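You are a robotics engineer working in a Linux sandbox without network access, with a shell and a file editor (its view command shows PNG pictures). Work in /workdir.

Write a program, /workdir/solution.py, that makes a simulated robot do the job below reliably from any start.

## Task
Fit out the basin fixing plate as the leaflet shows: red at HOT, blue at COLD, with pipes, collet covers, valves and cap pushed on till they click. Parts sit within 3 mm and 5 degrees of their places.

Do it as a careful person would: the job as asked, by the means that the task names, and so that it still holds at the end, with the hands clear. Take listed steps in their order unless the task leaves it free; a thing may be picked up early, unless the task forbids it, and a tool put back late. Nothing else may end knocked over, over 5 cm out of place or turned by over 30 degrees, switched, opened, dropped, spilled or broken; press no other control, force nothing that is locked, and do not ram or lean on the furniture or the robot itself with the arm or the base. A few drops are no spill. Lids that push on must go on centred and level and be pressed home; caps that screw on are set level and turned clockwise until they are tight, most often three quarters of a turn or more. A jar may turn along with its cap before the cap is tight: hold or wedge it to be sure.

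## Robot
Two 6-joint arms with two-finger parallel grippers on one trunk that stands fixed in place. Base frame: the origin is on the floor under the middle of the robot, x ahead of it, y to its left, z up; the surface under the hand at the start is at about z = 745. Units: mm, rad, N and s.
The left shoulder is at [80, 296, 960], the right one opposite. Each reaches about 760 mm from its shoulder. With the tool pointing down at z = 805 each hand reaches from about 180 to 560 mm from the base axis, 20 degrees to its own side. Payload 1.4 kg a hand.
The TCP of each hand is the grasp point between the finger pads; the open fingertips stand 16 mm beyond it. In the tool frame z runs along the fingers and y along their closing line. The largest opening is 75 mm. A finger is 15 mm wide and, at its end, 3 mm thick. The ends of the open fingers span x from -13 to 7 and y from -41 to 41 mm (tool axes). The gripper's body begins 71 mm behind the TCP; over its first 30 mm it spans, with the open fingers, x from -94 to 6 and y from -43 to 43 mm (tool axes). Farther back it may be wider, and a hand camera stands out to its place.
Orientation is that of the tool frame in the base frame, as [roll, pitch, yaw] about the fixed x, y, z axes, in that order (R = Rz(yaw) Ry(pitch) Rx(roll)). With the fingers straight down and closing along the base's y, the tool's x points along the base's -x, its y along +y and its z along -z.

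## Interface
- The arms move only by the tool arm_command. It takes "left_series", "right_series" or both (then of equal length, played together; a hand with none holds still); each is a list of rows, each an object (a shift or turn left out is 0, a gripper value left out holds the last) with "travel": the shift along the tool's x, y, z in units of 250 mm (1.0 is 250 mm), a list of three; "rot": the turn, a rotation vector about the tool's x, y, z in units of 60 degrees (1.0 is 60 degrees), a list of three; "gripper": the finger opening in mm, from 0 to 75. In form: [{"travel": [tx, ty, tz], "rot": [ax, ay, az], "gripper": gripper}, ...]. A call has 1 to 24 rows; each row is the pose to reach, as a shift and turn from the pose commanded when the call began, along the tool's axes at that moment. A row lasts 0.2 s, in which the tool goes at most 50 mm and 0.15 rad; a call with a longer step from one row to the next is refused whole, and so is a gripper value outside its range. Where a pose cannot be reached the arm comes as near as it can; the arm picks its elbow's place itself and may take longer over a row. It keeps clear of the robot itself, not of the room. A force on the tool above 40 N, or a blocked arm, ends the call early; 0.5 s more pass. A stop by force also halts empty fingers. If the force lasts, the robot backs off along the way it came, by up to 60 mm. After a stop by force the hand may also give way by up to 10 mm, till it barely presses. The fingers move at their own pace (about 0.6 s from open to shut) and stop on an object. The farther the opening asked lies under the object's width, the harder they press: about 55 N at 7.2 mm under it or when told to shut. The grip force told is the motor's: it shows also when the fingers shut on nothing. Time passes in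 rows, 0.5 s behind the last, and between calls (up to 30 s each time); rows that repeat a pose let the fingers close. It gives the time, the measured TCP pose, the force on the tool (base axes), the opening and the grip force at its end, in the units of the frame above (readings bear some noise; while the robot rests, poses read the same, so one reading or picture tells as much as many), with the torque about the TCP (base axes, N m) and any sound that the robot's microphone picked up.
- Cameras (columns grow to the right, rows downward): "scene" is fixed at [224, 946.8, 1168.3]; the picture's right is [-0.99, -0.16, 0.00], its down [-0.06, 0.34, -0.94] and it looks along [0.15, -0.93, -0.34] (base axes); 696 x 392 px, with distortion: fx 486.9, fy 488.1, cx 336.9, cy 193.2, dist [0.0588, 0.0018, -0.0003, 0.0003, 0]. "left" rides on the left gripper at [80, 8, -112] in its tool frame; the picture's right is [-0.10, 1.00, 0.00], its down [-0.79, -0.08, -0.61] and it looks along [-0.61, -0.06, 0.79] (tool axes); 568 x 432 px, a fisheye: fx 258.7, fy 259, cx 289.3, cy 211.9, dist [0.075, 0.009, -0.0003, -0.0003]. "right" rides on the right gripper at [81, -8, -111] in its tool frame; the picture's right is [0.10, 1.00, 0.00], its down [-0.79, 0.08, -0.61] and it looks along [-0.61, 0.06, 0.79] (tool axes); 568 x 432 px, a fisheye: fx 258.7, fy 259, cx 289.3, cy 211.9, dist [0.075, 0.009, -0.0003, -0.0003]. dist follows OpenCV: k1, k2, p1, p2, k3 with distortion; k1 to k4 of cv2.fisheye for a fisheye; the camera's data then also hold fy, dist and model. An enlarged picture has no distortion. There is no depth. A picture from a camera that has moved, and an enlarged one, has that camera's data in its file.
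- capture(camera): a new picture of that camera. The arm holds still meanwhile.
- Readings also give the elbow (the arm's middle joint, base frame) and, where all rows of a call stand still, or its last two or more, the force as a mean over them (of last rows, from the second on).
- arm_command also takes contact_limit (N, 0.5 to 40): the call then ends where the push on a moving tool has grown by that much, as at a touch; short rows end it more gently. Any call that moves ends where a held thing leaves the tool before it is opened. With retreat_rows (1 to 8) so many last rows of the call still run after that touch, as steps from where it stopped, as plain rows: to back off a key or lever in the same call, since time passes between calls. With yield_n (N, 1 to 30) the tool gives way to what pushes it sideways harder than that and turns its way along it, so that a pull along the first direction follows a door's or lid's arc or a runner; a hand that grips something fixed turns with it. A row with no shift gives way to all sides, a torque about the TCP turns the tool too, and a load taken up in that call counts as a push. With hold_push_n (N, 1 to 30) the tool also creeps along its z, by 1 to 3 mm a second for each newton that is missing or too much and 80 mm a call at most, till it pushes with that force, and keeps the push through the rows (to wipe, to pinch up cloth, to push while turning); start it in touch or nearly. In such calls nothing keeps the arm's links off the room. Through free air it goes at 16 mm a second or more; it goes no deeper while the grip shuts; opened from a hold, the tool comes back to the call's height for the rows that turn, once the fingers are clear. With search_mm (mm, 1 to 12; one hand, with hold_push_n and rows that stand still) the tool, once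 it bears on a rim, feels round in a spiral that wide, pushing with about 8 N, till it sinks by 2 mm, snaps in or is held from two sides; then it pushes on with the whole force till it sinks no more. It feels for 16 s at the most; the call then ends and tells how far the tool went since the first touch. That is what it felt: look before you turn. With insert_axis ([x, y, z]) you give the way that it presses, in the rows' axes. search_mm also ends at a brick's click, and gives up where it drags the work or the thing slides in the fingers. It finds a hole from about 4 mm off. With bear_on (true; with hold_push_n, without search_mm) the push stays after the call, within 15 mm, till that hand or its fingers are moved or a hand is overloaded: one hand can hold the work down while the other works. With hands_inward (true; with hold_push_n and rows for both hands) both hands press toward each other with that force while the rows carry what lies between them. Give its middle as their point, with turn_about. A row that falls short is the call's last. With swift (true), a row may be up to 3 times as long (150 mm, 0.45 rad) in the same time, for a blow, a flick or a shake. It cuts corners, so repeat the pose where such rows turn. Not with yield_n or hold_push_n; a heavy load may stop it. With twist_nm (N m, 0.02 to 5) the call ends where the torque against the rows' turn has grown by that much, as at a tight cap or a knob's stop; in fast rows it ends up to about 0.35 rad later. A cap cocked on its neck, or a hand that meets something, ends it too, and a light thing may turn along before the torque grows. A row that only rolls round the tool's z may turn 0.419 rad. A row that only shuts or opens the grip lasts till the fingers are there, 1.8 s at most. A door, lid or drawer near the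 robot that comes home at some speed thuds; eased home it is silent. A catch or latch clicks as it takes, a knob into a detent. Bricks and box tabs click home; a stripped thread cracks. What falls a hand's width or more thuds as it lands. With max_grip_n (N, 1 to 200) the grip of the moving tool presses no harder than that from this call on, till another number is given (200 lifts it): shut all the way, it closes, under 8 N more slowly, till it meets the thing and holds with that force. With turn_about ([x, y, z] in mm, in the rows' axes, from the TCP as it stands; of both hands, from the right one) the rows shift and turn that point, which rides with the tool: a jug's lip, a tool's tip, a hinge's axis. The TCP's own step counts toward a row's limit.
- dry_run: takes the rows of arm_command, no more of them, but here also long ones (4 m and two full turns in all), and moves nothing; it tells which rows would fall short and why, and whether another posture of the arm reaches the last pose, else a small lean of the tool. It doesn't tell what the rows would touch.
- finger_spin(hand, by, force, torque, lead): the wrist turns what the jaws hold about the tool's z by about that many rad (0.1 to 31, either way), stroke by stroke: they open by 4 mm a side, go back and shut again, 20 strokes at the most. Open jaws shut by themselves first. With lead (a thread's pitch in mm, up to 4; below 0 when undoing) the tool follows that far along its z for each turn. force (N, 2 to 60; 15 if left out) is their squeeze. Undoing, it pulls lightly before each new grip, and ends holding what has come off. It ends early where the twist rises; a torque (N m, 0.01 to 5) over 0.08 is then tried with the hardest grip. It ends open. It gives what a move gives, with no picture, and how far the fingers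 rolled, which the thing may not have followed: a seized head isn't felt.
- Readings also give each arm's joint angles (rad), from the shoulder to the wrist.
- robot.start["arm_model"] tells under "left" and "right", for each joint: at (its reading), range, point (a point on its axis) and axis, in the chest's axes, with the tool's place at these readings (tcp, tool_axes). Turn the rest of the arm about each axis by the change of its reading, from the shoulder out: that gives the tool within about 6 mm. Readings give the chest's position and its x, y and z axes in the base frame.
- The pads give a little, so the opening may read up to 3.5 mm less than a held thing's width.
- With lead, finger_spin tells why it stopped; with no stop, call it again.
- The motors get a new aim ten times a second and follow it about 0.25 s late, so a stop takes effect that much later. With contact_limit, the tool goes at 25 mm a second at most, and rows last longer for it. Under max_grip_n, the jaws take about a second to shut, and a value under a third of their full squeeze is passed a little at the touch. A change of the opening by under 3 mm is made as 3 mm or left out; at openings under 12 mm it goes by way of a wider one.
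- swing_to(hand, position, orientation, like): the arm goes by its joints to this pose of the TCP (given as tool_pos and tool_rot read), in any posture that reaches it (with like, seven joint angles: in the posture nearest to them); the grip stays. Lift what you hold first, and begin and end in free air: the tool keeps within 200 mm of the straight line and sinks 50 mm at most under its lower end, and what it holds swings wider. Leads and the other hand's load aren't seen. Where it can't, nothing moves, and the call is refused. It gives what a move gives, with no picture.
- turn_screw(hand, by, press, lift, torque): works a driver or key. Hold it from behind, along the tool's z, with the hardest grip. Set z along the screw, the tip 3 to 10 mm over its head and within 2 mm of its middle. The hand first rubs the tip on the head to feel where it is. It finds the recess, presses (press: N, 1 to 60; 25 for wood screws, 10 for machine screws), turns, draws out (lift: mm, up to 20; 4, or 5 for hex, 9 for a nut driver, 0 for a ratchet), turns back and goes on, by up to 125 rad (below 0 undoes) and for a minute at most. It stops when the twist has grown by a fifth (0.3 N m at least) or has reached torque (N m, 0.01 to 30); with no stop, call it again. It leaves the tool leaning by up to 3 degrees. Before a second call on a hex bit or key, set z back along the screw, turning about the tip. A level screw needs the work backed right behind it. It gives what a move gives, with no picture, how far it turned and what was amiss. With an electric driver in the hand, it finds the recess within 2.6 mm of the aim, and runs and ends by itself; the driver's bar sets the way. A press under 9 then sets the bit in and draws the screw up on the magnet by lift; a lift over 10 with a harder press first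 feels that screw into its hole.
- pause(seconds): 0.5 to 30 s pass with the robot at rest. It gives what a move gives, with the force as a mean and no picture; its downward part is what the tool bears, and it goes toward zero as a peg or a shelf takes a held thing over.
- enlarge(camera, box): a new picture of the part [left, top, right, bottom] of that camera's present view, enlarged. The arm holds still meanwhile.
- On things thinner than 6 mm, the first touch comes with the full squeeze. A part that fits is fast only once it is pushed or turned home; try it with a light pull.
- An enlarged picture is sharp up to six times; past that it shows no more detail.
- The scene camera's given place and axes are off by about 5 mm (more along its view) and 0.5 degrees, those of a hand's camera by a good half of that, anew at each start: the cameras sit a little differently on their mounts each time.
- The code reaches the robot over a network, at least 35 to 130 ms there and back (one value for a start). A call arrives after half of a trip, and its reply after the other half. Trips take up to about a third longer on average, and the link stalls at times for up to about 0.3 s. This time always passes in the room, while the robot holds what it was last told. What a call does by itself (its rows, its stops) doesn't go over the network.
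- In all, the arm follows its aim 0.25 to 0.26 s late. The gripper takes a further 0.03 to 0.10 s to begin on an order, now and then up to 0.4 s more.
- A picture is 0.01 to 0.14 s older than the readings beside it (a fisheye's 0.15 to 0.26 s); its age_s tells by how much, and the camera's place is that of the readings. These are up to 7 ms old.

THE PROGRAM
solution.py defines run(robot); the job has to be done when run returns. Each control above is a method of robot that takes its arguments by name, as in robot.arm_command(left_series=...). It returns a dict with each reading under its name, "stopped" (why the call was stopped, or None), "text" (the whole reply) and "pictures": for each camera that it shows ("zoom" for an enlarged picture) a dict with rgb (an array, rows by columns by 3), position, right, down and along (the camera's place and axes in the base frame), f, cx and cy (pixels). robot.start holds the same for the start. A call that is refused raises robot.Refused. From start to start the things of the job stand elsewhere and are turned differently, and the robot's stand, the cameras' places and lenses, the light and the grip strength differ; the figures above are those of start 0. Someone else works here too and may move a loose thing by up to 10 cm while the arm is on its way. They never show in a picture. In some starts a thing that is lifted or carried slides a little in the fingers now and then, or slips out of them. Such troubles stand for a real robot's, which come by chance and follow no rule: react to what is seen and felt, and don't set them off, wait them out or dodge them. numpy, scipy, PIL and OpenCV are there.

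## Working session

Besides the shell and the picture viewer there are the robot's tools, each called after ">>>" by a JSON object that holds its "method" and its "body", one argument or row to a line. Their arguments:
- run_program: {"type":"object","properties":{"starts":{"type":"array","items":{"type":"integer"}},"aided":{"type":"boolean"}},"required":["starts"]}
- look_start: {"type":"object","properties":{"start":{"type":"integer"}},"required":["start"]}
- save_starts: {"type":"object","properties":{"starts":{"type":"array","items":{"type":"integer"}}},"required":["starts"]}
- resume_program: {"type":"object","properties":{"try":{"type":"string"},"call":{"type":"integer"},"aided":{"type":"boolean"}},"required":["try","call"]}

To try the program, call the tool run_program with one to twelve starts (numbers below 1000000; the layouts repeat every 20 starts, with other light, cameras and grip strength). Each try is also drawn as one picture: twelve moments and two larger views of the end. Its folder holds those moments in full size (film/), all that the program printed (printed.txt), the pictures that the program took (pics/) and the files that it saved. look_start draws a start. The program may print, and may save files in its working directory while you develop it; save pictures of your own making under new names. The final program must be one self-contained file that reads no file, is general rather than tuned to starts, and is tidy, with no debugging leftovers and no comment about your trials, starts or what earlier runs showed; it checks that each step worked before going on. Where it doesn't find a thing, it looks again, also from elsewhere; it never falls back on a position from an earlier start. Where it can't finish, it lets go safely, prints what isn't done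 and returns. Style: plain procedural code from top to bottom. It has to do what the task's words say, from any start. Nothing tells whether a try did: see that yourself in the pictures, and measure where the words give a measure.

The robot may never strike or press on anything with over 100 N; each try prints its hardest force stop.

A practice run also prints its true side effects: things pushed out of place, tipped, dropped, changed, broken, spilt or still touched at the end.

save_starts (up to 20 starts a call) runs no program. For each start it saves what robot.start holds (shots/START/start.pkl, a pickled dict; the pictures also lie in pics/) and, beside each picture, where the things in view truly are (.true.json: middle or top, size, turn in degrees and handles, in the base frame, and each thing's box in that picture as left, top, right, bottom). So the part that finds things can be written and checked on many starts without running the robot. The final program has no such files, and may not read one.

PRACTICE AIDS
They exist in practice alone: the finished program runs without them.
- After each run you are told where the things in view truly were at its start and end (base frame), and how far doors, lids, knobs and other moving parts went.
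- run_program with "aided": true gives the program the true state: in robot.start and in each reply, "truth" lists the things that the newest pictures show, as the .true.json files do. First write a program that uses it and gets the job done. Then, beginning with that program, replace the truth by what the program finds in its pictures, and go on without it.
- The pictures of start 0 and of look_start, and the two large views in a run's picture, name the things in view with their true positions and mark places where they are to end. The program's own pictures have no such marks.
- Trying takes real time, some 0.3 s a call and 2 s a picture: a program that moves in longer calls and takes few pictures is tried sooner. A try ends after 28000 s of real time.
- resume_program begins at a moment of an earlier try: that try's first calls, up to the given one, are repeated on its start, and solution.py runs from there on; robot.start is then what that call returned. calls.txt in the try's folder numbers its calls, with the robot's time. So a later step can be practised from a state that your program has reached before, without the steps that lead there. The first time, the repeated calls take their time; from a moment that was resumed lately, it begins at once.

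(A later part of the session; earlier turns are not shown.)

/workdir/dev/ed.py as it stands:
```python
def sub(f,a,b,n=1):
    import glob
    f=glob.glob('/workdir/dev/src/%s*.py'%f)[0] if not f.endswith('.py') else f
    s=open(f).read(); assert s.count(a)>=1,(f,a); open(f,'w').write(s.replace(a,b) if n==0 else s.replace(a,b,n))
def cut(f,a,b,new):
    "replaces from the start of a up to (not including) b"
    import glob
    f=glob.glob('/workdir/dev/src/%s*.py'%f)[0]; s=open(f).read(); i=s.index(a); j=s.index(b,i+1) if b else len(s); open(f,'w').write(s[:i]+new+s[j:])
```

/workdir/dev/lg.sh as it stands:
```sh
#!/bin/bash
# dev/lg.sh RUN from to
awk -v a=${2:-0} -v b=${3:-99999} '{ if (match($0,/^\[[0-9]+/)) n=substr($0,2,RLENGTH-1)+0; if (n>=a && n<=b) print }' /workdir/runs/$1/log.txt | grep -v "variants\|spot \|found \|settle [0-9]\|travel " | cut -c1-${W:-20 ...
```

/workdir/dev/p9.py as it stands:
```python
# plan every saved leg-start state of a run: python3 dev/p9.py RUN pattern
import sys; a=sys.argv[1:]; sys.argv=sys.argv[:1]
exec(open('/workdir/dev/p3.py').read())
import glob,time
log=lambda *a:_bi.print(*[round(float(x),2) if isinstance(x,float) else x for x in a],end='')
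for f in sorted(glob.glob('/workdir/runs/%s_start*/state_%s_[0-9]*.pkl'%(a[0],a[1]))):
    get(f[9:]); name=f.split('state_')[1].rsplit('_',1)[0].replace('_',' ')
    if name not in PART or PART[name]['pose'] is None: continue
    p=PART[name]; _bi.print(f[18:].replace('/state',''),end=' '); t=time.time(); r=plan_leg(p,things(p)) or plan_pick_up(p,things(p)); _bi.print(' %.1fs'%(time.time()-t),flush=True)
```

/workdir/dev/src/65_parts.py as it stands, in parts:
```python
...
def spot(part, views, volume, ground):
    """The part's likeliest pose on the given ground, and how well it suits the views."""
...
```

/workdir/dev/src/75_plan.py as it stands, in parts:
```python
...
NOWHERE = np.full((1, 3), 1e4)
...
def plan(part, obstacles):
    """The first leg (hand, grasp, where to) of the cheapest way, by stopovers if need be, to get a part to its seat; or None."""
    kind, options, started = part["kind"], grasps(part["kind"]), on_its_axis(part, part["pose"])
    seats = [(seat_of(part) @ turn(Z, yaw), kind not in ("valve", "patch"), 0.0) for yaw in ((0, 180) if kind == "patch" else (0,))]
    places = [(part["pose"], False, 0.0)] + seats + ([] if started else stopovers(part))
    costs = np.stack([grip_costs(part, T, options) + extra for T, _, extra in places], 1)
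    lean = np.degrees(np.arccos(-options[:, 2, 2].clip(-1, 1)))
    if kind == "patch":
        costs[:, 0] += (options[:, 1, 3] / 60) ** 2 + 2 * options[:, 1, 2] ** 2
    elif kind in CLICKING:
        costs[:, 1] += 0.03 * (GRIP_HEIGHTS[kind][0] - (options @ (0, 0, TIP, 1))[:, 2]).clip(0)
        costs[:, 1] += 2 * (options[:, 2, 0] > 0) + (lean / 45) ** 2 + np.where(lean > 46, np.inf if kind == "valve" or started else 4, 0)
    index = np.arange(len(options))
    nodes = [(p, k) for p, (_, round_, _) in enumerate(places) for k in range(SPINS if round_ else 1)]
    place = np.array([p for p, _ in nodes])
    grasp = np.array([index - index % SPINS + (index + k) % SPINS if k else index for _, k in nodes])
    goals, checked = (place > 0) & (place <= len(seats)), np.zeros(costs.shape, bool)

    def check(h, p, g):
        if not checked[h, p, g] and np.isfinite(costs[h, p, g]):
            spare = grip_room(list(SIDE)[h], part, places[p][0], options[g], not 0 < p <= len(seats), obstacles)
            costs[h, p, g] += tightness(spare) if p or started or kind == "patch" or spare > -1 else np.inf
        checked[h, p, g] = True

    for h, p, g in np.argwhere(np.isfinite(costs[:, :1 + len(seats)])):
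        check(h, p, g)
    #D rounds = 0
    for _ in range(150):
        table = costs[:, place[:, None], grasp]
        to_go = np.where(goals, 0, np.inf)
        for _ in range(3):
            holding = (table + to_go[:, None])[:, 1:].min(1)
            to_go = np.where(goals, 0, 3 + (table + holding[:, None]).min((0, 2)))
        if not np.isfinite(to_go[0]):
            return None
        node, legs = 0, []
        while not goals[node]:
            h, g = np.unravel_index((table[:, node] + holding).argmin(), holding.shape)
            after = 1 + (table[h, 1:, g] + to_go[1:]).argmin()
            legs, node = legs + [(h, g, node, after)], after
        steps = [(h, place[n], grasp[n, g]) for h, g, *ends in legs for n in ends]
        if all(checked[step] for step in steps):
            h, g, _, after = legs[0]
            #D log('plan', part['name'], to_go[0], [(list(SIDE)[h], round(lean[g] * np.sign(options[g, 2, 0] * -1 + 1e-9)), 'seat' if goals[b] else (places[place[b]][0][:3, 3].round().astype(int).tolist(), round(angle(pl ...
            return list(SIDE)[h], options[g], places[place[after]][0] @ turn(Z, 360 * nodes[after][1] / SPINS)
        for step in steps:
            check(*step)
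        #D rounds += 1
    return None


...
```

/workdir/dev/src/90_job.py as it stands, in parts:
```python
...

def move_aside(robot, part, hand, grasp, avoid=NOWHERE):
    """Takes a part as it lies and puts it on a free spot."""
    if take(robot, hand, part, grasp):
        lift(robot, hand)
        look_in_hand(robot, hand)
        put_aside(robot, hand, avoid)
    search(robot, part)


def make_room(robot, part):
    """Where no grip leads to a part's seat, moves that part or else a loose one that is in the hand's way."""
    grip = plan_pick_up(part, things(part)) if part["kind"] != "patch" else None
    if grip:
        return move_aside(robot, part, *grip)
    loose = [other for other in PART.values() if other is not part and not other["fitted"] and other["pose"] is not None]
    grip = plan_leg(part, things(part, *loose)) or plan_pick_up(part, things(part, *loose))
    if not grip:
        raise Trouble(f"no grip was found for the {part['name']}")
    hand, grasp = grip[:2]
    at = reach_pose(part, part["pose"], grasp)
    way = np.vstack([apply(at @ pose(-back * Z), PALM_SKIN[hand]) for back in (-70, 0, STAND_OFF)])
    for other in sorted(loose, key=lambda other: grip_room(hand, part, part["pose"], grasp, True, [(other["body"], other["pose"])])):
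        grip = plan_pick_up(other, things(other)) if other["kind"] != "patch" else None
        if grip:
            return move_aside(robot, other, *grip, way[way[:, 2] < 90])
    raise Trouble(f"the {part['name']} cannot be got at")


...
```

```bash
cd /workdir && for s in 63 66 68; do echo "-- $s"; sed -n '/==== blue collet/,$p' runs/024_start$s/log.txt | grep -E "plan|pick up|lay down|confirm|PRINT|found|in hand|set down" | cut -c1-190 | head -22; done
```

```text
-- 63
[162 389s] pick up waste pipe ('right', array([-8.3,  0. , 65.6]), array([7.9, 0. , 6.1]), np.float64(2.402910675606618))
[165 421s]   confirm waste pipe 0.68 0.97 [  36.1 -314.    16.    51.9   24.2] moved [4.5 2.2]
[172 431s]   in hand [0.64, 0.64, 0.64] shift [-0.3 -0.7 -1.2] turn [-0.9  0.1 -0.5]
[172 431s] lay down waste pipe [-281.6 -379.9    5.2   15.7  -55.1] 0.88 1.0
[176 449s]    set down [-280.6 -383.2    4.8   15.5  -55.2] F [-1.8  1.4  5.9] lag [ -1.   16.7   7.4 -11.9  -1.6  -3.9] w 30.4
[185 467s]   found waste pipe 0.69
[185 467s] pick up waste pipe ('right', array([-10.4,   0. ,  81.4]), array([ 9.9,  0. , -1.3]), np.float64(2.544236996396503))
[187 500s]   confirm waste pipe 0.64 0.99 [-281.  -382.9    4.1   14.7  -55.4] moved [1.6 1.3]
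[193 509s]   in hand [0.62, 0.62, 0.62] shift [-0.6  0.1  1.2] turn [-0.3 -0.4  0.3]
[193 509s] lay down waste pipe [-306.8 -399.7    5.6   49.8  -28.4] 0.91 1.0
[196 524s]    set down [-307.8 -399.     5.8   49.9  -28.2] F [0.5 1.6 2.9] lag [ -4.   17.2  10.1 -14.9   1.1  -6.3] w 30.4
[205 540s]   found waste pipe 0.71
[205 540s] pick up waste pipe ('right', array([-10.4,   0. ,  81.4]), array([ 9.9,  0. , -1.3]), np.float64(2.5344350050272446))
[207 569s]   confirm waste pipe 0.64 0.97 [-308.2 -399.3    5.1   49.8  -28.3] moved [0.6 0.2]
[214 579s]   in hand [0.66, 0.66, 0.66] shift [-0.1 -0.2  0.3] turn [-0.5 -0.  -0.2]
[214 579s] lay down waste pipe [-300.2 -391.     4.    40.8  -40.2] 0.96 1.06
[217 595s]    set down [-302.1 -390.     3.6   40.9  -40.1] F [-0.8  1.6  4.1] lag [ -1.9  18.9   9.1 -14.3  -6.8  -7.9] w 30.4
[226 611s]   found waste pipe 0.7
[226 611s] pick up waste pipe ('right', array([-10.4,   0. ,  81.4]), array([ 9.9,  0. , -1.3]), np.float64(2.538712475475272))
[228 643s]   confirm waste pipe 0.64 0.99 [-294.6 -381.8    4.1   39.2  -41.8] moved [1.  1.6]
[234 652s]   in hand [0.66, 0.66, 0.65] shift [-0.4 -1.2  0.1] turn [-1.1  0.3 -0.8]
[234 652s] lay down waste pipe [-300.5 -391.3    4.    41.2  -39.8] 0.93 1.04
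-- 66
[174 416s] pick up waste pipe ('right', array([-7.4,  0. , 72.6]), array([7.1, 0. , 7.1]), np.float64(2.494300705858853))
[176 446s]   confirm waste pipe 0.68 0.99 [  33.3 -211.7   15.7   49.8  -28.4] moved [ 0.9 10.4]
[183 457s]   in hand [0.62, 0.62, 0.62] shift [ 0.2  0.1 -1.1] turn [-0.5  0.1  2.3]
[183 457s] lay down waste pipe [-314.6    8.6    4.    28.2   49.9] 0.85 1.0
[188 476s]    set down [-313.4    8.5    4.    28.3   49.8] F [-1.2 -0.6  3.5] lag [ -0.7  19.2   2.3 -11.    7.8  -4.3] w 30.8
[203 510s]   found waste pipe 0.64
[203 510s] pick up waste pipe ('right', array([-10.4,   0. ,  17.4]), array([ 9.9,  0. , -1.3]), np.float64(2.53519088290205))
[207 553s]   confirm waste pipe 0.14 0.23 [-303.5   11.2    3.9   29.4   49.2] moved [7.7 1.4]
[219 583s]   found waste pipe 0.68
[219 583s] pick up waste pipe ('right', array([-10.1,   0. ,   5.3]), array([9.7, 0. , 2.6]), np.float64(2.4295266833409848))
[223 626s]   confirm waste pipe 0.68 0.97 [-257.1   86.3    3.8   36.    44.6] moved [1.4 8.2]
[231 639s]   in hand [0.65, 0.65, 0.65] shift [-0.3  0.6  0.2] turn [0.2 0.3 2. ]
[231 639s] lay down waste pipe [-315.1    8.9    4.8   28.8   49.5] 0.9 1.0
[236 655s]    set down [-314.5    9.6    4.7   28.8   49.5] F [ 0.  -0.4  3. ] lag [  3.2  17.7  17.4 -15.5  -8.8  -0.2] w 30.1
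[250 688s]   found waste pipe 0.47
[250 688s] pick up waste pipe ('right', array([-10.4,   0. ,  17.4]), array([ 9.9,  0. , -1.3]), np.float64(2.5354583661001726))
[254 731s]   confirm waste pipe 0.7 0.97 [-311.7    7.2    4.4   29.    49.4] moved [1.5 3.5]
[261 742s]   in hand [0.61, 0.6, 0.61] shift [-0.1  0.7  1.7] turn [ 1.1 -0.   0.9]
[261 742s] lay down waste pipe [-314.4 -333.5    4.    57.3   -1.1] 0.95 1.05
[264 759s]    set down [-316.2 -332.4    3.7   57.3   -1.1] F [-0.7 -1.3  4. ] lag [  0.1  18.8  11.9 -15.2  -6.8  -0.4] w 31.1
[273 776s]   found waste pipe 0.7
[273 776s] pick up waste pipe ('right', array([-10.4,   0. ,  81.4]), array([ 9.9,  0. , -1.3]), np.float64(2.535355124378775))
-- 68
[190 464s] pick up waste pipe ('right', array([-10.4,   0. ,  38.6]), array([ 9.9, -0. ,  1.3]), np.float64(2.484028712673778))
[196 509s]   confirm waste pipe 0.66 0.97 [  -0.5 -276.6   15.8   22.7  -52.6] moved [3.9 8.2]
[205 524s]   in hand [0.59, 0.55, 0.59] shift [-0.6  1.4  0.3] turn [0.7 0.1 0.7]
[205 524s] lay down waste pipe [-185.6 -279.2    4.6  -14.2  -55.5] 0.96 1.0
[209 540s]    set down [-185.7 -280.     3.2  -14.3  -55.5] F [-0.4 -0.5  4. ] lag [ -6.2  16.8  10.6  -8.4   6.1 -10.1] w 30.4
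[218 558s]   found waste pipe 0.64
[218 558s] pick up waste pipe ('right', array([-10.4,   0. ,   6.6]), array([ 9.9, -0. ,  1.3]), np.float64(2.4991039431716136))
[220 594s]   confirm waste pipe 0.62 1.0 [-197.5 -277.1    2.8  -13.9  -55.6] moved [1.6 4.3]
[227 604s]   in hand [0.59, 0.58, 0.59] shift [-0.2  0.3  0.7] turn [ 1.  -0.9  0.3]
[227 604s] lay down waste pipe [-196.8 -277.9    4.     1.   -57.3] 0.96 1.01
[230 616s]    set down [-199.4 -278.8    3.     1.   -57.3] F [1.5 0.6 2.7] lag [  0.7  16.7  12.5 -11.2  11.6   3.1] w 30.4
[239 635s]   found waste pipe 0.42
[239 635s] pick up waste pipe ('right', array([-10.4,   0. ,   6.6]), array([ 9.9, -0. ,  1.3]), np.float64(2.4929817764500886))
[242 671s]   confirm waste pipe 0.59 1.0 [-205.  -279.4    2.1   -0.6  -57.3] moved [6.2 9.8]
[249 682s]   in hand [0.59, 0.59, 0.59] shift [ 0.5  0.4 -0.5] turn [ 0.9 -1.6  0.4]
[249 682s] lay down waste pipe [-185.7 -279.2    4.8  -14.   -55.6] 0.98 1.0
[252 694s]    set down [-182.8 -277.7    4.4  -14.1  -55.5] F [-0.8  0.5  3.5] lag [-2.3 14.3 15.  -9.9 -2.3  3.2] w 30.1
[261 712s]   found waste pipe 0.65
[261 712s] pick up waste pipe ('right', array([-10.4,   0. ,  38.6]), array([ 9.9, -0. ,  1.3]), np.float64(2.495095965651787))
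[263 748s]   confirm waste pipe 0.63 1.0 [-183.4 -277.3    3.6  -14.4  -55.5] moved [1.2 7. ]
[269 757s]   in hand [0.55, 0.55, 0.55] shift [-0.6  0.1 -0.7] turn [-0.4 -0.6 -1.7]
[269 757s] lay down waste pipe [-184.8 -279.4    4.   -15.2  -55.2] 1.01 1.03
```

```bash
cd /workdir && sed -n '/==== hot rose/,$p' runs/024_start57/log.txt | grep -E "plan|pick up|lay down|confirm|PRINT" | cut -c1-170 | head -8; sed -n '/==== blue pipe/,$p' runs/024_start64/log.txt | grep -E "plan|pick up|lay down|confirm|PRINT" | cut -c1-170 | head -8; ls runs/024_start57/state_cold_rose* runs/024_start64/state_red_coll* runs/024_start6[368]/state_waste* | awk -F_ '{print $0}' | sort -t_ -k5,5n | head -50 | tr '\n' ' '
```

```text
[332 790s] pick up cold rose ('left', array([-1.4,  0. , 18.3]), array([ 1.3,  0. , -9.9]), np.float64(1.1785606037030298))
[335 806s]   confirm cold rose 0.73 0.67 [-72.2 343.    0.1   0.3  -0. ] moved [0.9 2.8]
[343 819s] lay down cold rose [-134.5  414.5    0.4    0.6   -0.7] 0.17 1.0
[355 848s] pick up cold rose ('left', array([-1.3,  0.4, 18.3]), array([ 1.3, -0.3, -9.9]), np.float64(1.1796764996401414))
[357 862s]   confirm cold rose 0.72 0.77 [-137.9  412.9    0.2   -0.2   -0.2] moved [1.1 0.5]
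[363 871s] lay down cold rose [-134.4  414.5    0.3   -0.2   -0.7] 0.15 1.0
[375 899s] pick up cold rose ('left', array([-1.2, -0.7, 18.3]), array([ 1.1,  0.7, -9.9]), np.float64(1.178693455904945))
[377 912s]   confirm cold rose 0.72 0.78 [-135.4  415.1    0.2   -0.1   -0.3] moved [0.8 2.7]
[109 268s] pick up red collet cover ('right', array([-1.4,  0. , 18.3]), array([ 1.3,  0. , -9.9]), np.float64(1.1796232556930697))
[112 282s]   confirm red collet cover 0.73 0.93 [-105.2 -317.6    0.2   -0.8   -0. ] moved [1.8 1.6]
[119 293s] lay down red collet cover [-261.9 -454.3  -11.7    1.2   -0. ] 0.12 1.0
[133 326s] pick up red collet cover ('right', array([-1.3, -0.4, 18.3]), array([ 1.3,  0.3, -9.9]), np.float64(1.1822486239373369))
[135 339s]   confirm red collet cover 0.72 0.9 [-262.9 -453.8  -11.8   -0.7    0.3] moved [2.9 1.4]
[141 349s] lay down red collet cover [-261.8 -454.3  -11.8    0.7   -0.5] 0.09 1.0
[154 379s] pick up red collet cover ('right', array([-1.3, -0.4, 18.3]), array([ 1.3,  0.3, -9.9]), np.float64(1.182149675643437))
[156 394s]   confirm red collet cover 0.72 0.91 [-261.5 -453.9  -11.8   -0.8    0.3] moved [3.  1.2]
runs/024_start64/state_red_collet_cover_109.pkl runs/024_start64/state_red_collet_cover_133.pkl runs/024_start64/state_red_collet_cover_154.pkl runs/024_start64/state_red_collet_cover_175.pkl runs/024_start64/state_red_collet_cover_197.pkl runs/024_start64/state_red_collet_cover_219.pkl runs/024_start64/state_red_collet_cover_240.pkl runs/024_start64/state_red_collet_cover_261.pkl runs/024_start64/state_red_collet_cover_281.pkl runs/024_start64/state_red_collet_cover_306.pkl runs/024_start64/state_red_collet_cover_326.pkl runs/024_start64/state_red_collet_cover_346.pkl runs/024_start63/state_waste_pipe_162.pkl runs/024_start66/state_waste_pipe_174.pkl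 runs/024_start63/state_waste_pipe_185.pkl runs/024_start68/state_waste_pipe_190.pkl runs/024_start66/state_waste_pipe_203.pkl runs/024_start63/state_waste_pipe_205.pkl runs/024_start68/state_waste_pipe_218.pkl runs/024_start66/state_waste_pipe_219.pkl runs/024_start63/state_waste_pipe_226.pkl runs/024_start68/state_waste_pipe_239.pkl runs/024_start63/state_waste_pipe_248.pkl runs/024_start66/state_waste_pipe_250.pkl runs/024_start68/state_waste_pipe_261.pkl runs/024_start63/state_waste_pipe_270.pkl runs/024_start66/state_waste_pipe_273.pkl runs/024_start68/state_waste_pipe_281.pkl runs/024_start63/state_waste_pipe_291.pkl runs/024_start66/state_waste_pipe_293.pkl runs/024_start68/state_waste_pipe_302.pkl runs/024_start66/state_waste_pipe_313.pkl runs/024_start63/state_waste_pipe_314.pkl runs/024_start68/state_waste_pipe_324.pkl runs/024_start57/state_cold_rose_332.pkl runs/024_start66/state_waste_pipe_333.pkl runs/024_start63/state_waste_pipe_338.pkl runs/024_start68/state_waste_pipe_345.pkl runs/024_start66/state_waste_pipe_354.pkl runs/024_start57/state_cold_rose_355.pkl runs/024_start63/state_waste_pipe_359.pkl runs/024_start68/state_waste_pipe_366.pkl runs/024_start57/state_cold_rose_375.pkl runs/024_start66/state_waste_pipe_375.pkl runs/024_start63/state_waste_pipe_383.pkl runs/024_start68/state_waste_pipe_388.pkl runs/024_start66/state_waste_pipe_396.pkl runs/024_start57/state_cold_rose_399.pkl runs/024_start63/state_waste_pipe_404.pkl runs/024_start68/state_waste_pipe_409.pkl 
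```

```bash
cd /workdir && cat > /tmp/e2.py <<'EOF'
exec(open('/workdir/dev/ed.py').read())
sub('75','''    #D rounds = 0
    for _ in range(150):
        table = costs[:, place[:, None], grasp]
''','''    for doubt in np.arange(1, 5, 0.01):
        table = (costs + doubt * ~checked).astype(np.float32)[:, place[:, None], grasp]
''')
sub('75',"        #D rounds += 1\n","")
sub('75',"'rounds', rounds)","'rounds', round((doubt - 1) * 100))")
sub('75','''        to_go = np.where(goals, 0, np.inf)
''','''        to_go = np.where(goals, 0, np.inf).astype(np.float32)
''')
sub('75','''by stopovers if need be, to get a part to its seat; or None."""''','''by stopovers if need be, to get a part to its seat; or None.

    The room for a grip is checked only once a way uses it. Till then the grip counts as doubtful, more so round by round.
    """''')
sub('90','return move_aside(robot, part, *grip)','return move_aside(robot, part, *grip, part["pose"][None, :3, 3])')
sub('90','def move_aside(robot, part, hand, grasp, avoid=NOWHERE):\n    """Takes a part as it lies and puts it on a free spot."""','def move_aside(robot, part, hand, grasp, avoid):\n    """Takes a part as it lies and puts it on a free spot, away from the points to avoid."""')
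sub('/workdir/dev/p9.py',"state_%s_[0-9]*.pkl'%(a[0],a[1]))):","state_%s_[0-9]*.pkl'%(a[0],a[1])))[::int(a[2]) if a[2:] else 1]:")
EOF
python3 /tmp/e2.py; (python3 dev/p9.py 024 "waste_pipe" 3 > /tmp/a.txt &) ; python3 dev/p9.py 024 "cold_rose" 3 | cut -c1-190;  python3 dev/p9.py 024 "red_collet_cover" 3 | cut -c1-190; sleep 100; cut -c1-190 /tmp/a.txt
```

```text
start56_cold_rose_302.pkl plan cold rose 4.9430523 [('left', 30, 'seat')] spots 28 rounds 0 3.7s
start57_cold_rose_355.pkl plan cold rose 9.907078 [('left', 8, ([-222, 238, -12], 0)), ('right', 38, 'seat')] spots 38 rounds 1 2.6s
start57_cold_rose_420.pkl plan cold rose 9.90728 [('left', 8, ([-222, 238, -12], 0)), ('right', 38, 'seat')] spots 38 rounds 1 2.4s
start57_cold_rose_486.pkl plan cold rose 9.90695 [('left', 8, ([-222, 238, -12], 0)), ('right', 38, 'seat')] spots 38 rounds 1 2.5s
start57_cold_rose_557.pkl plan cold rose 9.906861 [('left', 8, ([-222, 238, -12], 0)), ('right', 38, 'seat')] spots 38 rounds 1 2.6s
start59_cold_rose_412.pkl plan cold rose 5.0867457 [('left', 38, 'seat')] spots 35 rounds 0 2.4s
start65_cold_rose_300.pkl plan cold rose 5.275877 [('right', 38, 'seat')] spots 37 rounds 0 4.0s
start56_red_collet_cover_109.pkl plan red collet cover 4.576835 [('left', 23, 'seat')] spots 23 rounds 0 4.1s
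start59_red_collet_cover_111.pkl plan red collet cover 9.602371 [('right', -30, ([-308, -319, -12], 0)), ('left', 30, 'seat')] spots 34 rounds 1 1.7s
start61_red_collet_cover_110.pkl plan red collet cover 4.5229893 [('left', 23, 'seat')] spots 23 rounds 0 4.2s
start64_red_collet_cover_133.pkl plan red collet cover 9.850094 [('right', 8, ([-308, -115, -12], 0)), ('left', 30, 'seat')] spots 37 rounds 1 2.5s
start64_red_collet_cover_197.pkl plan red collet cover 9.850256 [('right', 8, ([-308, -115, -12], 0)), ('left', 30, 'seat')] spots 37 rounds 1 2.1s
start64_red_collet_cover_261.pkl plan red collet cover 9.850251 [('right', 8, ([-308, -115, -12], 0)), ('left', 30, 'seat')] spots 37 rounds 1 2.3s
start64_red_collet_cover_326.pkl plan red collet cover 9.849899 [('right', 8, ([-308, -115, -12], 0)), ('left', 30, 'seat')] spots 37 rounds 1 2.5s
start66_red_collet_cover_106.pkl plan red collet cover 6.425935 [('left', 45, 'seat')] spots 38 rounds 0 3.3s
start56_waste_pipe_161.pkl plan waste pipe 13.076099 [('right', 98, ([-115, -302, 16], 90)), ('right', 45, 'seat')] spots 210 rounds 45 13.9s
start58_waste_pipe_179.pkl plan waste pipe 12.681844 [('right', 112, ([-106, -357, 16], 90)), ('right', 45, 'seat')] spots 184 rounds 4 10.9s
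start59_waste_pipe_241.pkl plan waste pipe 10.704134 [('right', -38, ([-308, -299, -12], 0)), ('left', 30, 'seat')] spots 327 rounds 1 6.5s
start60_waste_pipe_191.pkl plan waste pipe 5.7160363 [('right', 45, 'seat')] spots 249 rounds 0 14.3s
start63_waste_pipe_185.pkl plan waste pipe 10.382675 [('right', 60, 'seat')] spots 301 rounds 0 11.4s
start63_waste_pipe_248.pkl plan waste pipe 9.341074 [('right', 68, ([-247, 179, -12], 0)), ('right', 30, 'seat')] spots 301 rounds 7 10.7s
start63_waste_pipe_314.pkl plan waste pipe 9.34053 [('right', 68, ([-247, 179, -12], 0)), ('right', 30, 'seat')] spots 301 rounds 7 10.9s
start63_waste_pipe_383.pkl plan waste pipe 9.342686 [('right', 68, ([-247, 179, -12], 0)), ('right', 30, 'seat')] spots 301 rounds 7 10.6s
start66_waste_pipe_174.pkl plan waste pipe 18.347427 [('right', 128, ([-316, 169, 4], 90)), ('left', 52, 'seat')] spots 392 rounds 277 24.6s
start66_waste_pipe_250.pkl plan waste pipe 10.058584 [('left', 52, 'seat')] spots 392 rounds 0 11.3s
start66_waste_pipe_313.pkl plan waste pipe 10.390531 [('right', 60, 'seat')] spots 392 rounds 0 7.7s
start66_waste_pipe_375.pkl plan waste pipe 10.447536 [('right', 60, 'seat')] spots 392 rounds 0 7.5s
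```

```bash
cd /workdir && cat > /tmp/e2.py <<'EOF'
exec(open('/workdir/dev/ed.py').read())
sub('75','np.inf if kind == "valve" or started else 4, 0)','np.inf if kind == "valve" or started else 6, 0)')
EOF
python3 /tmp/e2.py; for s in 56 57 58 59 60 61 65 68 74; do echo "-- $s"; grep -E "confirm |  found " runs/024_start$s/log.txt | awk -F'[][ ]' '$2>49' | grep -B1 -A1 "  found " | grep -v "^--" | head -9 | cut -c1-130; done
```

```text
-- 56
[305 808s]   confirm cold rose 0.1 0.0 [-48.8 283.2  17.    0.4 -27.8] moved [ 23.9 157.5]
[313 825s]   found cold rose 0.65
[315 834s]   confirm cold rose 0.7 0.65 [  5.5 238.9   0.5  -1.    0.2] moved [1.4 3. ]
-- 57
[230 532s]   confirm patch 0.65 0.0 [ 58.5 289.6  16.   -0.4   0.1] moved [2.  0.7]
[239 554s]   found patch 0.55
[242 584s]   confirm patch 0.67 0.0 [ 59.5 290.5  16.   -0.5   0. ] moved [1.2 0.5]
[335 806s]   confirm cold rose 0.73 0.67 [-72.2 343.    0.1   0.3  -0. ] moved [0.9 2.8]
[355 848s]   found cold rose 0.58
[357 862s]   confirm cold rose 0.72 0.77 [-137.9  412.9    0.2   -0.2   -0.2] moved [1.1 0.5]
[375 899s]   found cold rose 0.55
[377 912s]   confirm cold rose 0.72 0.78 [-135.4  415.1    0.2   -0.1   -0.3] moved [0.8 2.7]
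[399 956s]   found cold rose 0.62
-- 58
[185 462s]   confirm waste pipe 0.64 0.0 [   8.2 -283.4   15.6   42.1  -38.8] moved [ 2.4 10.9]
[193 479s]   found waste pipe 0.5
[195 495s]   confirm waste pipe 0.65 0.0 [   8.7 -284.    15.9   42.1  -38.9] moved [1.5 4.9]
[244 636s]   confirm patch 0.61 0.0 [ 61.3 290.4  16.1  -0.5  -0.1] moved [1.3 0.6]
[253 658s]   found patch 0.58
[256 687s]   confirm patch 0.61 0.0 [ 61.1 290.2  16.2  -0.5  -0.1] moved [1.1 0.5]
-- 59
[114 285s]   confirm red collet cover 0.72 0.75 [-161.4 -319.2   -1.3  -40.6   -1.5] moved [ 1. 12.]
[142 350s]   found red collet cover 0.7
[144 360s]   confirm red collet cover 0.72 0.7 [-304.6  -79.5  -11.9   -0.4    0.5] moved [1.9 0.7]
[172 418s]   confirm blue collet cover 0.72 0.78 [-259.3  118.8  -11.9   -0.2    0.6] moved [2.8 0.6]
[226 524s]   found blue collet cover 0.5
[228 532s]   confirm blue collet cover 0.69 0.95 [  1.3 -69.4  52.   -0.    0.3] moved [1.2 1.1]
[521 1214s]   confirm blue valve 0.55 0.8 [ -92.3 -345.7   12.8   54.1  -18. ] moved [0.5 1.9]
[547 1270s]   found blue valve 0.51
[549 1279s]   confirm blue valve 0.6 0.84 [-244.6 -450.8    0.9   56.9    0.8] moved [0.9 0.9]
-- 60
[372 923s]   confirm red valve 0.57 0.77 [-152.7  294.    14.6  -56.    -8.8] moved [0.9 0.7]
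[390 963s]   found red valve 0.46
[392 974s]   confirm red valve 0.56 0.77 [-198.2  219.8    1.2  -57.     0.1] moved [2.  2.8]
-- 61
-- 65
-- 68
[149 380s]   confirm blue collet cover 0.1 0.0 [-234.8   85.1    4.2  -38.3   -0.2] moved [ 30.5 169.9]
[156 395s]   found blue collet cover 0.66
[158 405s]   confirm blue collet cover 0.72 0.66 [-209.6  140.4  -11.8   -0.1    0.7] moved [3.2 8.4]
[196 509s]   confirm waste pipe 0.66 0.97 [  -0.5 -276.6   15.8   22.7  -52.6] moved [3.9 8.2]
[218 558s]   found waste pipe 0.64
[220 594s]   confirm waste pipe 0.62 1.0 [-197.5 -277.1    2.8  -13.9  -55.6] moved [1.6 4.3]
[239 635s]   found waste pipe 0.42
[242 671s]   confirm waste pipe 0.59 1.0 [-205.  -279.4    2.1   -0.6  -57.3] moved [6.2 9.8]
[261 712s]   found waste pipe 0.65
-- 74
[336 855s]   confirm collar 0.45 0.98 [ 124.8 -314.1   -0.1   24.5    0.7] moved [2.8 4.8]
[358 907s]   found collar 0.62
[363 928s]   confirm collar 0.68 0.81 [-122.2 -256.2    0.2    0.2    0.3] moved [3.4 6.8]
```

```bash
cd /workdir && W=190 dev/lg.sh 024_start59 168 240 | grep -vE "variants|settle |travel|spot " | head -60
```

```text
[168 405s]   anchor 0.62 [0.3 0.7 0.4] 0.62 [ 0.1 -0.1 -0. ]
[168 405s]   home? red collet cover 0.67 [ 0.   0.1  0.2 -0.3  0.3] twist 44.89
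[168 405s] ==== red collet cover True
[168 405s] plan blue collet cover 5.37 [('left', 38, 'seat')] spots 33 rounds 0
[172 418s]   confirm blue collet cover 0.72 0.78 [-259.3  118.8  -11.9   -0.2    0.6] moved [2.8 0.6]
[174 423s]   at grasp [-0.7 -0.7  0.5] 0.13 [-3.2  1.7  3. ]
[175 424s]    gripped [-260.   118.1  -12.     0.     0. ] F [-2.9  2.2  2.7] lag [  2.2  13.5 -18.7  -6.8   6.6   4.8] w 28.7
[176 427s]    lifted [-257.3  117.8   31.4   -0.3   -0.1] F [ 0.1  0.4 -3.6] lag [  4.8 -21.  -11.8  13.    4.7   8.1] w 28.7
[181 437s]   anchor 0.53 [-0.5  0.8 -0.8] 0.63 [0.2 0.1 0.1]
[181 437s]   in hand [0.63, 0.62, 0.63] shift [-1.9  1.1  1.1] turn [-0.2  0.  -0. ]
[181 437s]   seat 0.66 [ -0.4 -69.1  27.5  -0.    0. ] moved [ 0.  -0.   0.3]
[184 443s]   settled [ 0.1 -0.1  0.2] 0.3
[185 445s]   stroke 0 [-0.7  0.4 -6.9]
[185 445s]    stroke [ -1.1 -68.6 115.6   1.2  -0.6] F [-5.3  2.7  0. ] lag [  1.6  26.8 -10.   -2.1  -4.3  -4.3] w 28.7
[186 450s]    down [  2.4 -71.6 108.7  -2.    1.4] F [-9.   5.  21.9] lag [   7.   116.1   64.3 -120.2   13.1    6.6] w 28.3
[187 452s]    press 6 [  0.6 -70.8 109.8  -1.8   1.2] F [-4.4  2.6  5.2] lag [ 3.8 50.4 14.1 69.5  3.7  3.2] w 28.3
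[188 453s]    eased [  1.3 -71.2 111.   -2.    1.3] F [-3.1  1.6  0.4] lag [ 2.   1.8 -6.3  4.7 -4.3 -1.2] w 28.3
[189 458s]    down [  2.9 -71.7 107.6  -2.7   1.6] F [-9.6  4.3 19.9] lag [ -0.7 126.1  35.1 -87.8  12.4 -14. ] w 28.0
[190 460s]    press 6 [  1.4 -70.9 108.7  -2.5   1.5] F [ 0.1 -0.7  7.6] lag [-0.4 48.7 17.5 69.7  2.6  0.8] w 27.6
[191 461s]    eased [  1.8 -71.6 109.9  -2.6   1.7] F [ 1.9 -0.7  2.1] lag [ 3.1  2.5 -7.5  4.9  0.6  1.2] w 27.6
[192 466s]    down [  4.2 -72.4 106.7  -3.    1.8] F [-15.6   7.   17.8] lag [  0.1 123.1  30.9 -75.5  13.4 -12.4] w 26.9
[193 468s]    press 6 [  2.9 -71.8 107.9  -2.6   1.6] F [-9.7  4.4  3.9] lag [ 3.2 43.5 29.8 59.7  3.7  1.6] w 26.9
[194 469s]    eased [  3.5 -72.1 108.6  -2.8   1.7] F [-2.3  1.3  1.1] lag [ 0.2  3.4 -8.6  6.2 -1.8  0.4] w 26.9
[195 474s]    down [  4.4 -72.5 105.9  -3.    1.7] F [-16.3   7.8  17.1] lag [ -0.4 119.5  35.  -78.   13.5 -11.9] w 26.9
[196 476s]    press 6 [  2.9 -71.8 106.5  -2.5   1.5] F [-4.   2.3  6.4] lag [ 2.  45.9 25.3 63.5  3.7  1.3] w 26.9
[197 477s]    eased [  3.8 -72.3 108.   -2.7   1.6] F [-9.3  4.5 -1.3] lag [ 1.1  1.9 -5.3  2.5 -2.7 -0.3] w 26.9
[198 479s]    press 10 [  2.4 -71.1 106.4  -1.9   1.2] F [-5.4  1.8  9.6] lag [  2.3  61.9  56.4 102.4   2.5   3.8] w 26.9
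[199 481s]    press 16 [ -0.1 -69.8 103.6  -1.4   0.9] F [ 0.5 -1.1 16.1] lag [  1.8 105.9  77.  167.2   4.5   5.6] w 26.9
[200 483s]    press 22 [ -2.9 -68.3  98.4  -0.7   0.6] F [ 0.5 -0.1 19.4] lag [  1.1 145.3  91.3 237.9   6.9   5.9] w 26.9
[201 484s]    press 28 [ -4.6 -67.5  90.    0.1   0.3] F [ 0.9 -1.3 23.3] lag [  1.  172.4 116.8 301.3   7.5   6.6] w 26.9
[202 487s]    >> arm_command {} ['stopped in row 6 (left hand): the arm was blocked; the commanded pose is now the measured one']
[202 487s]    press 34 [  0.9 -70.1  96.2  -1.7   1.1] F [ 0.7 -1.  -0.2] lag [ 0.4  1.2 -8.6  2.5 -2.2  1. ] w 26.9
[203 488s]    eased [  2.8 -71.1  98.4  -2.1   1.3] F [-1.6  0.5  1.5] lag [ 0.1  1.8 -4.9  7.3 -2.6  0.2] w 26.9
[206 493s]    regained left [ -5.6 -29.9  10.2 -12.  -11.4  -7.9]
[208 493s]   anchor 0.48 [ 2.4 -1.4  3.6] 0.57 [ 1.3 -0.5 -0. ]
[208 493s]   home? blue collet cover 0.11 [ 4.9  0.8 44.3 -0.3 -0.4] twist 15.03
[211 496s]   anchor 0.46 [ 0.8 -0.1  0.3] 0.58 [ 1.3 -0.5 -0. ]
[211 496s]   home? blue collet cover 0.11 [ 5.8  0.5 44.9  0.1 -1.2] twist 14.97
[214 500s]   anchor 0.54 [0.8 0.1 1.1] 0.58 [ 1.3 -0.5 -0. ]
[214 500s]   home? blue collet cover 0.11 [ 6.1  0.8 44.5 -0.5 -1. ] twist 15.18
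[218 507s]   anchor 0.55 [ 0.6 -0.9  0.4] 0.58 [ 1.3 -0.4 -0. ]
[218 507s]   home? blue collet cover 0.11 [ 4.5 -1.6 46.2  0.5  0.9] twist 14.88
[226 524s] plan blue collet cover 4.53 [('left', 38, 'seat')] spots 2 rounds 0
[228 532s]   confirm blue collet cover 0.69 0.95 [  1.3 -69.4  52.   -0.    0.3] moved [1.2 1.1]
[232 540s]   at grasp [ 0.9  0.3 -0.6] 0.31 [-9.   4.5  0.4]
[233 541s]    gripped [ -0.1 -69.5  51.5   0.1   0. ] F [-6.6  1.7  2.5] lag [ -2.8  27.  -13.    7.3  14.5   5. ] w 26.6
[234 543s]    down [ -0.3 -69.3  50.4   0.1   0. ] F [ 3.2 -2.3  6.8] lag [ -1.7  31.3  13.7 -18.3   9.6   4.5] w 26.6
[235 544s]    press 10 [ -2.1 -68.4  48.8   0.4  -0.1] F [-2.5  0.7  9.3] lag [ -1.6  69.6  39.9 108.5   3.7  -0. ] w 26.6
[236 546s]    >> arm_command {} ['heard: snap']
[236 546s]    press 16 [ -4.8 -67.1  46.7   1.1  -0.5] F [-3.1  2.3 15.1] lag [ -1.7 108.4  66.8 162.8   5.   -1.7] w 26.6
[237 548s]    eased [ -1.1 -69.5  50.2   0.4   0. ] F [-4.9  2.   0.3] lag [ 1.9 -1.1  6.2  7.8  3.1 -1.5] w 26.6
```

```bash
cd /workdir && cat dev/src/60_find.py
```

```text
# ---------------------------------------------------------------- finding the plate

TINTS = ("red", "blue", "orange", "green", "plain")


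def soft(value, width):
    return np.clip(0.5 + value / (2 * width), 0, 1)


def log_colours(rgb):
    """Logarithms of red over green and of green over blue."""
    logs = np.log(cv2.GaussianBlur(rgb.astype(np.float32), (0, 0), 0.7) + 6)
    return logs[..., :2] - logs[..., 1:]


def learn_casts(views):
    """Each camera's colour cast, from the grey fingers in its pictures."""
    for hand, arm in ARM.items():
        arm["cast"] = np.median(np.concatenate([log_colours(v["rgb"])[(free_of_hand(v, 0) == 0) & (v["rgb"].min(2) > 20)]
                                                for v in views if v["camera"] == hand]), axis=0)


def tints(view):
    """For each pixel how much it is of each tint, and last whether it shows anything but the hand."""
    if "tints" not in view:
        a, b = (log_colours(view["rgb"]) - ARM[view["camera"]]["cast"]).transpose(2, 0, 1)
        maps = [soft(a - b - 0.4, 0.15) * soft(a - 0.45, 0.1), soft(-a - b - 0.45, 0.15),
                soft(a - 0.45, 0.06) * soft(b - 0.38, 0.06) * soft(0.45 - a + b, 0.15),
                soft(b - a - 0.19, 0.05) * soft(-a - 0.06, 0.04) * soft(b + 0.05, 0.05),
                soft(0.15 - a - b, 0.07) * soft(0.3 + a + b, 0.1) * soft(0.17 - abs(a - b), 0.05), np.ones_like(a)]
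        view["tints"] = np.stack(maps, 2) * (free_of_hand(view, 2) > 0)[..., None]
    return view["tints"]


def tint_of(hull):
    return TINTS.index(hull["colour"] if hull["colour"] in TINTS else "plain")


def overhead(views, origin, size, height, step=2.0):
    """The tints of a level plane (rows along x, columns along y) as a mean of the views, and how well it is seen."""
    grid = np.mgrid[:size[0], :size[1]].reshape(2, -1).T * step + origin
    points = np.c_[grid, np.full(len(grid), height)]
    total = np.zeros((*size, len(TINTS) + 1), np.float32)
    for view in views:
        ray = view["T"][:3, 3] - points
        distance = np.linalg.norm(ray, axis=1)
        pixels = project(view, points)
        weight = in_picture(view, pixels) * (ray[:, 2] / distance).clip(0) * np.minimum(300 / distance, 1) ** 2
        pixels = pixels.reshape(*size, 2).clip(-9, 9999).astype(np.float32)
        total += cv2.remap(tints(view), pixels, None, cv2.INTER_NEAREST) * weight.reshape(*size, 1)
    return total[..., :-1] / (total[..., -1:] + 0.02), total[..., -1]


def find_plate(views):
    """The plate's pose in the robot's frame, from its two labels and then from its edges."""
    origin, step, label_height = np.array([200.0, -450.0]), 2.0, 769.0
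    maps = overhead(views, origin, (300, 450), label_height, step)[0]
    spots = np.mgrid[-45:46, -56:57].transpose(1, 2, 0) * step
    guesses = []
    for yaw in range(-45, 46, 5):
        x, y = (spots @ spin(np.radians(yaw) * Z)[:2, :2]).transpose(2, 0, 1)
        score = 1.0
        for tint, (x0, y0, long, wide) in (("red", (-56, PITCH, 9, 22)), ("blue", (-56, -PITCH, 9, 22)), ("plain", (-28, 0, 12, 95))):
            beyond = np.maximum(abs(x - x0) - long, abs(y - y0) - wide)
            inside, border = beyond < 0, (beyond > 3) & (beyond < 9) & (tint != "plain")
            template = inside / inside.sum() - border / max(border.sum(), 1)
            score = score * cv2.filter2D(maps[..., TINTS.index(tint)].copy(), -1, template).clip(0)
        at = origin + step * np.array(np.unravel_index(score.argmax(), score.shape))
        guesses.append((score.max(), pose((*at, label_height - 12)) @ turn(Z, yaw)))
    for score, T in sorted(guesses, key=lambda guess: -guess[0])[:6]:
        T, found = fit_pose(PLATE, T, views, blurs=(4, 3, 3, 2, 2, 1.4, 1.4, 1, 1, 0.7, 0.7, 0.5, 0.5))
        #D log('plate', score, found, T[:3, 3], np.degrees(spin_of(T[:3, :3])))
        if found > 0.33:
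            return T
    return None


def level_with(points):
    """Equations that lay the board's top and the bench on the feature points."""
    def equations(T):
        local = apply(inverse(T), points)
        on_board = (abs(local[:, 0] + 20) < 140) & (abs(local[:, 1]) < 440)
        off = local[:, 2] - np.where(on_board, 0, BENCH)
        weight = 1.5 / (1 + off ** 2) * (np.hypot(local[:, 0], local[:, 1]) < 600)
        arms = np.cross(points - apply(T, BOARD["middle"]), T[:3, 2])
        return weight[:, None] * np.c_[arms, np.tile(T[:3, 2], (len(points), 1))], weight * off
    return equations


def refit_plate(views, things=()):
    """The plate has a little play between its cleats."""
    hold = near_pose(PLATE, WORLD["plate"], (0.01, 0.01, 1), (2, 2, 0.01))
    WORLD["plate"] = fit_pose(PLATE, WORLD["plate"], views, things, (1, 0.7, 0.5, 0.35), hold)[0]


def set_work_frame(views, points, plate):
    """Lays the work frame on the board; returns the feature points in it."""
    board = fit_pose(BOARD, plate, views, [(PLATE, plate)], hold=level_with(points))[0]
    WORLD.update(base=inverse(board) @ WORLD["base"], plate=np.eye(4))
    refit_plate([placed(view) for view in views])
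    #D log('board', board[:3, 3], np.degrees(spin_of(board[:3, :3])), 'plate', WORLD['plate'][:3, 3], np.degrees(spin_of(WORLD['plate'][:3, :3])))
    return apply(inverse(board), points)


def find_leaflet(points):
    """The leaflet with its stand as an obstacle, from the feature points on its slanted face."""
    points = points[(points[:, 0] > 115) & (points[:, 0] < 420) & (abs(points[:, 1]) < 450) & (points[:, 2] > 10)]
    if len(points) < 30:
        return []
    rows, weight = np.c_[points[:, 1:], np.ones(len(points))], np.ones((len(points), 1))
    for _ in range(20):
        plane = np.linalg.lstsq(weight * rows, weight[:, 0] * points[:, 0], rcond=None)[0]
        weight = 1 / np.hypot(1, (rows @ plane - points[:, 0]) / 2)[:, None]
    face = points[weight[:, 0] > 0.5]
    middle, half, top = (face[:, 1].max() + face[:, 1].min()) / 2, np.ptp(face[:, 1]) / 2 + 30, face[:, 2].max() + 25
    back = plane[1] * top + 15
    body = shape([slabs([(z, plane[1] * z - 3, back, -half, half) for z in (BENCH, top)], "white")])
    return [(body, pose((plane[0] * middle + plane[2], middle, 0)) @ turn(Z, -np.degrees(np.arctan(plane[0]))))]
```

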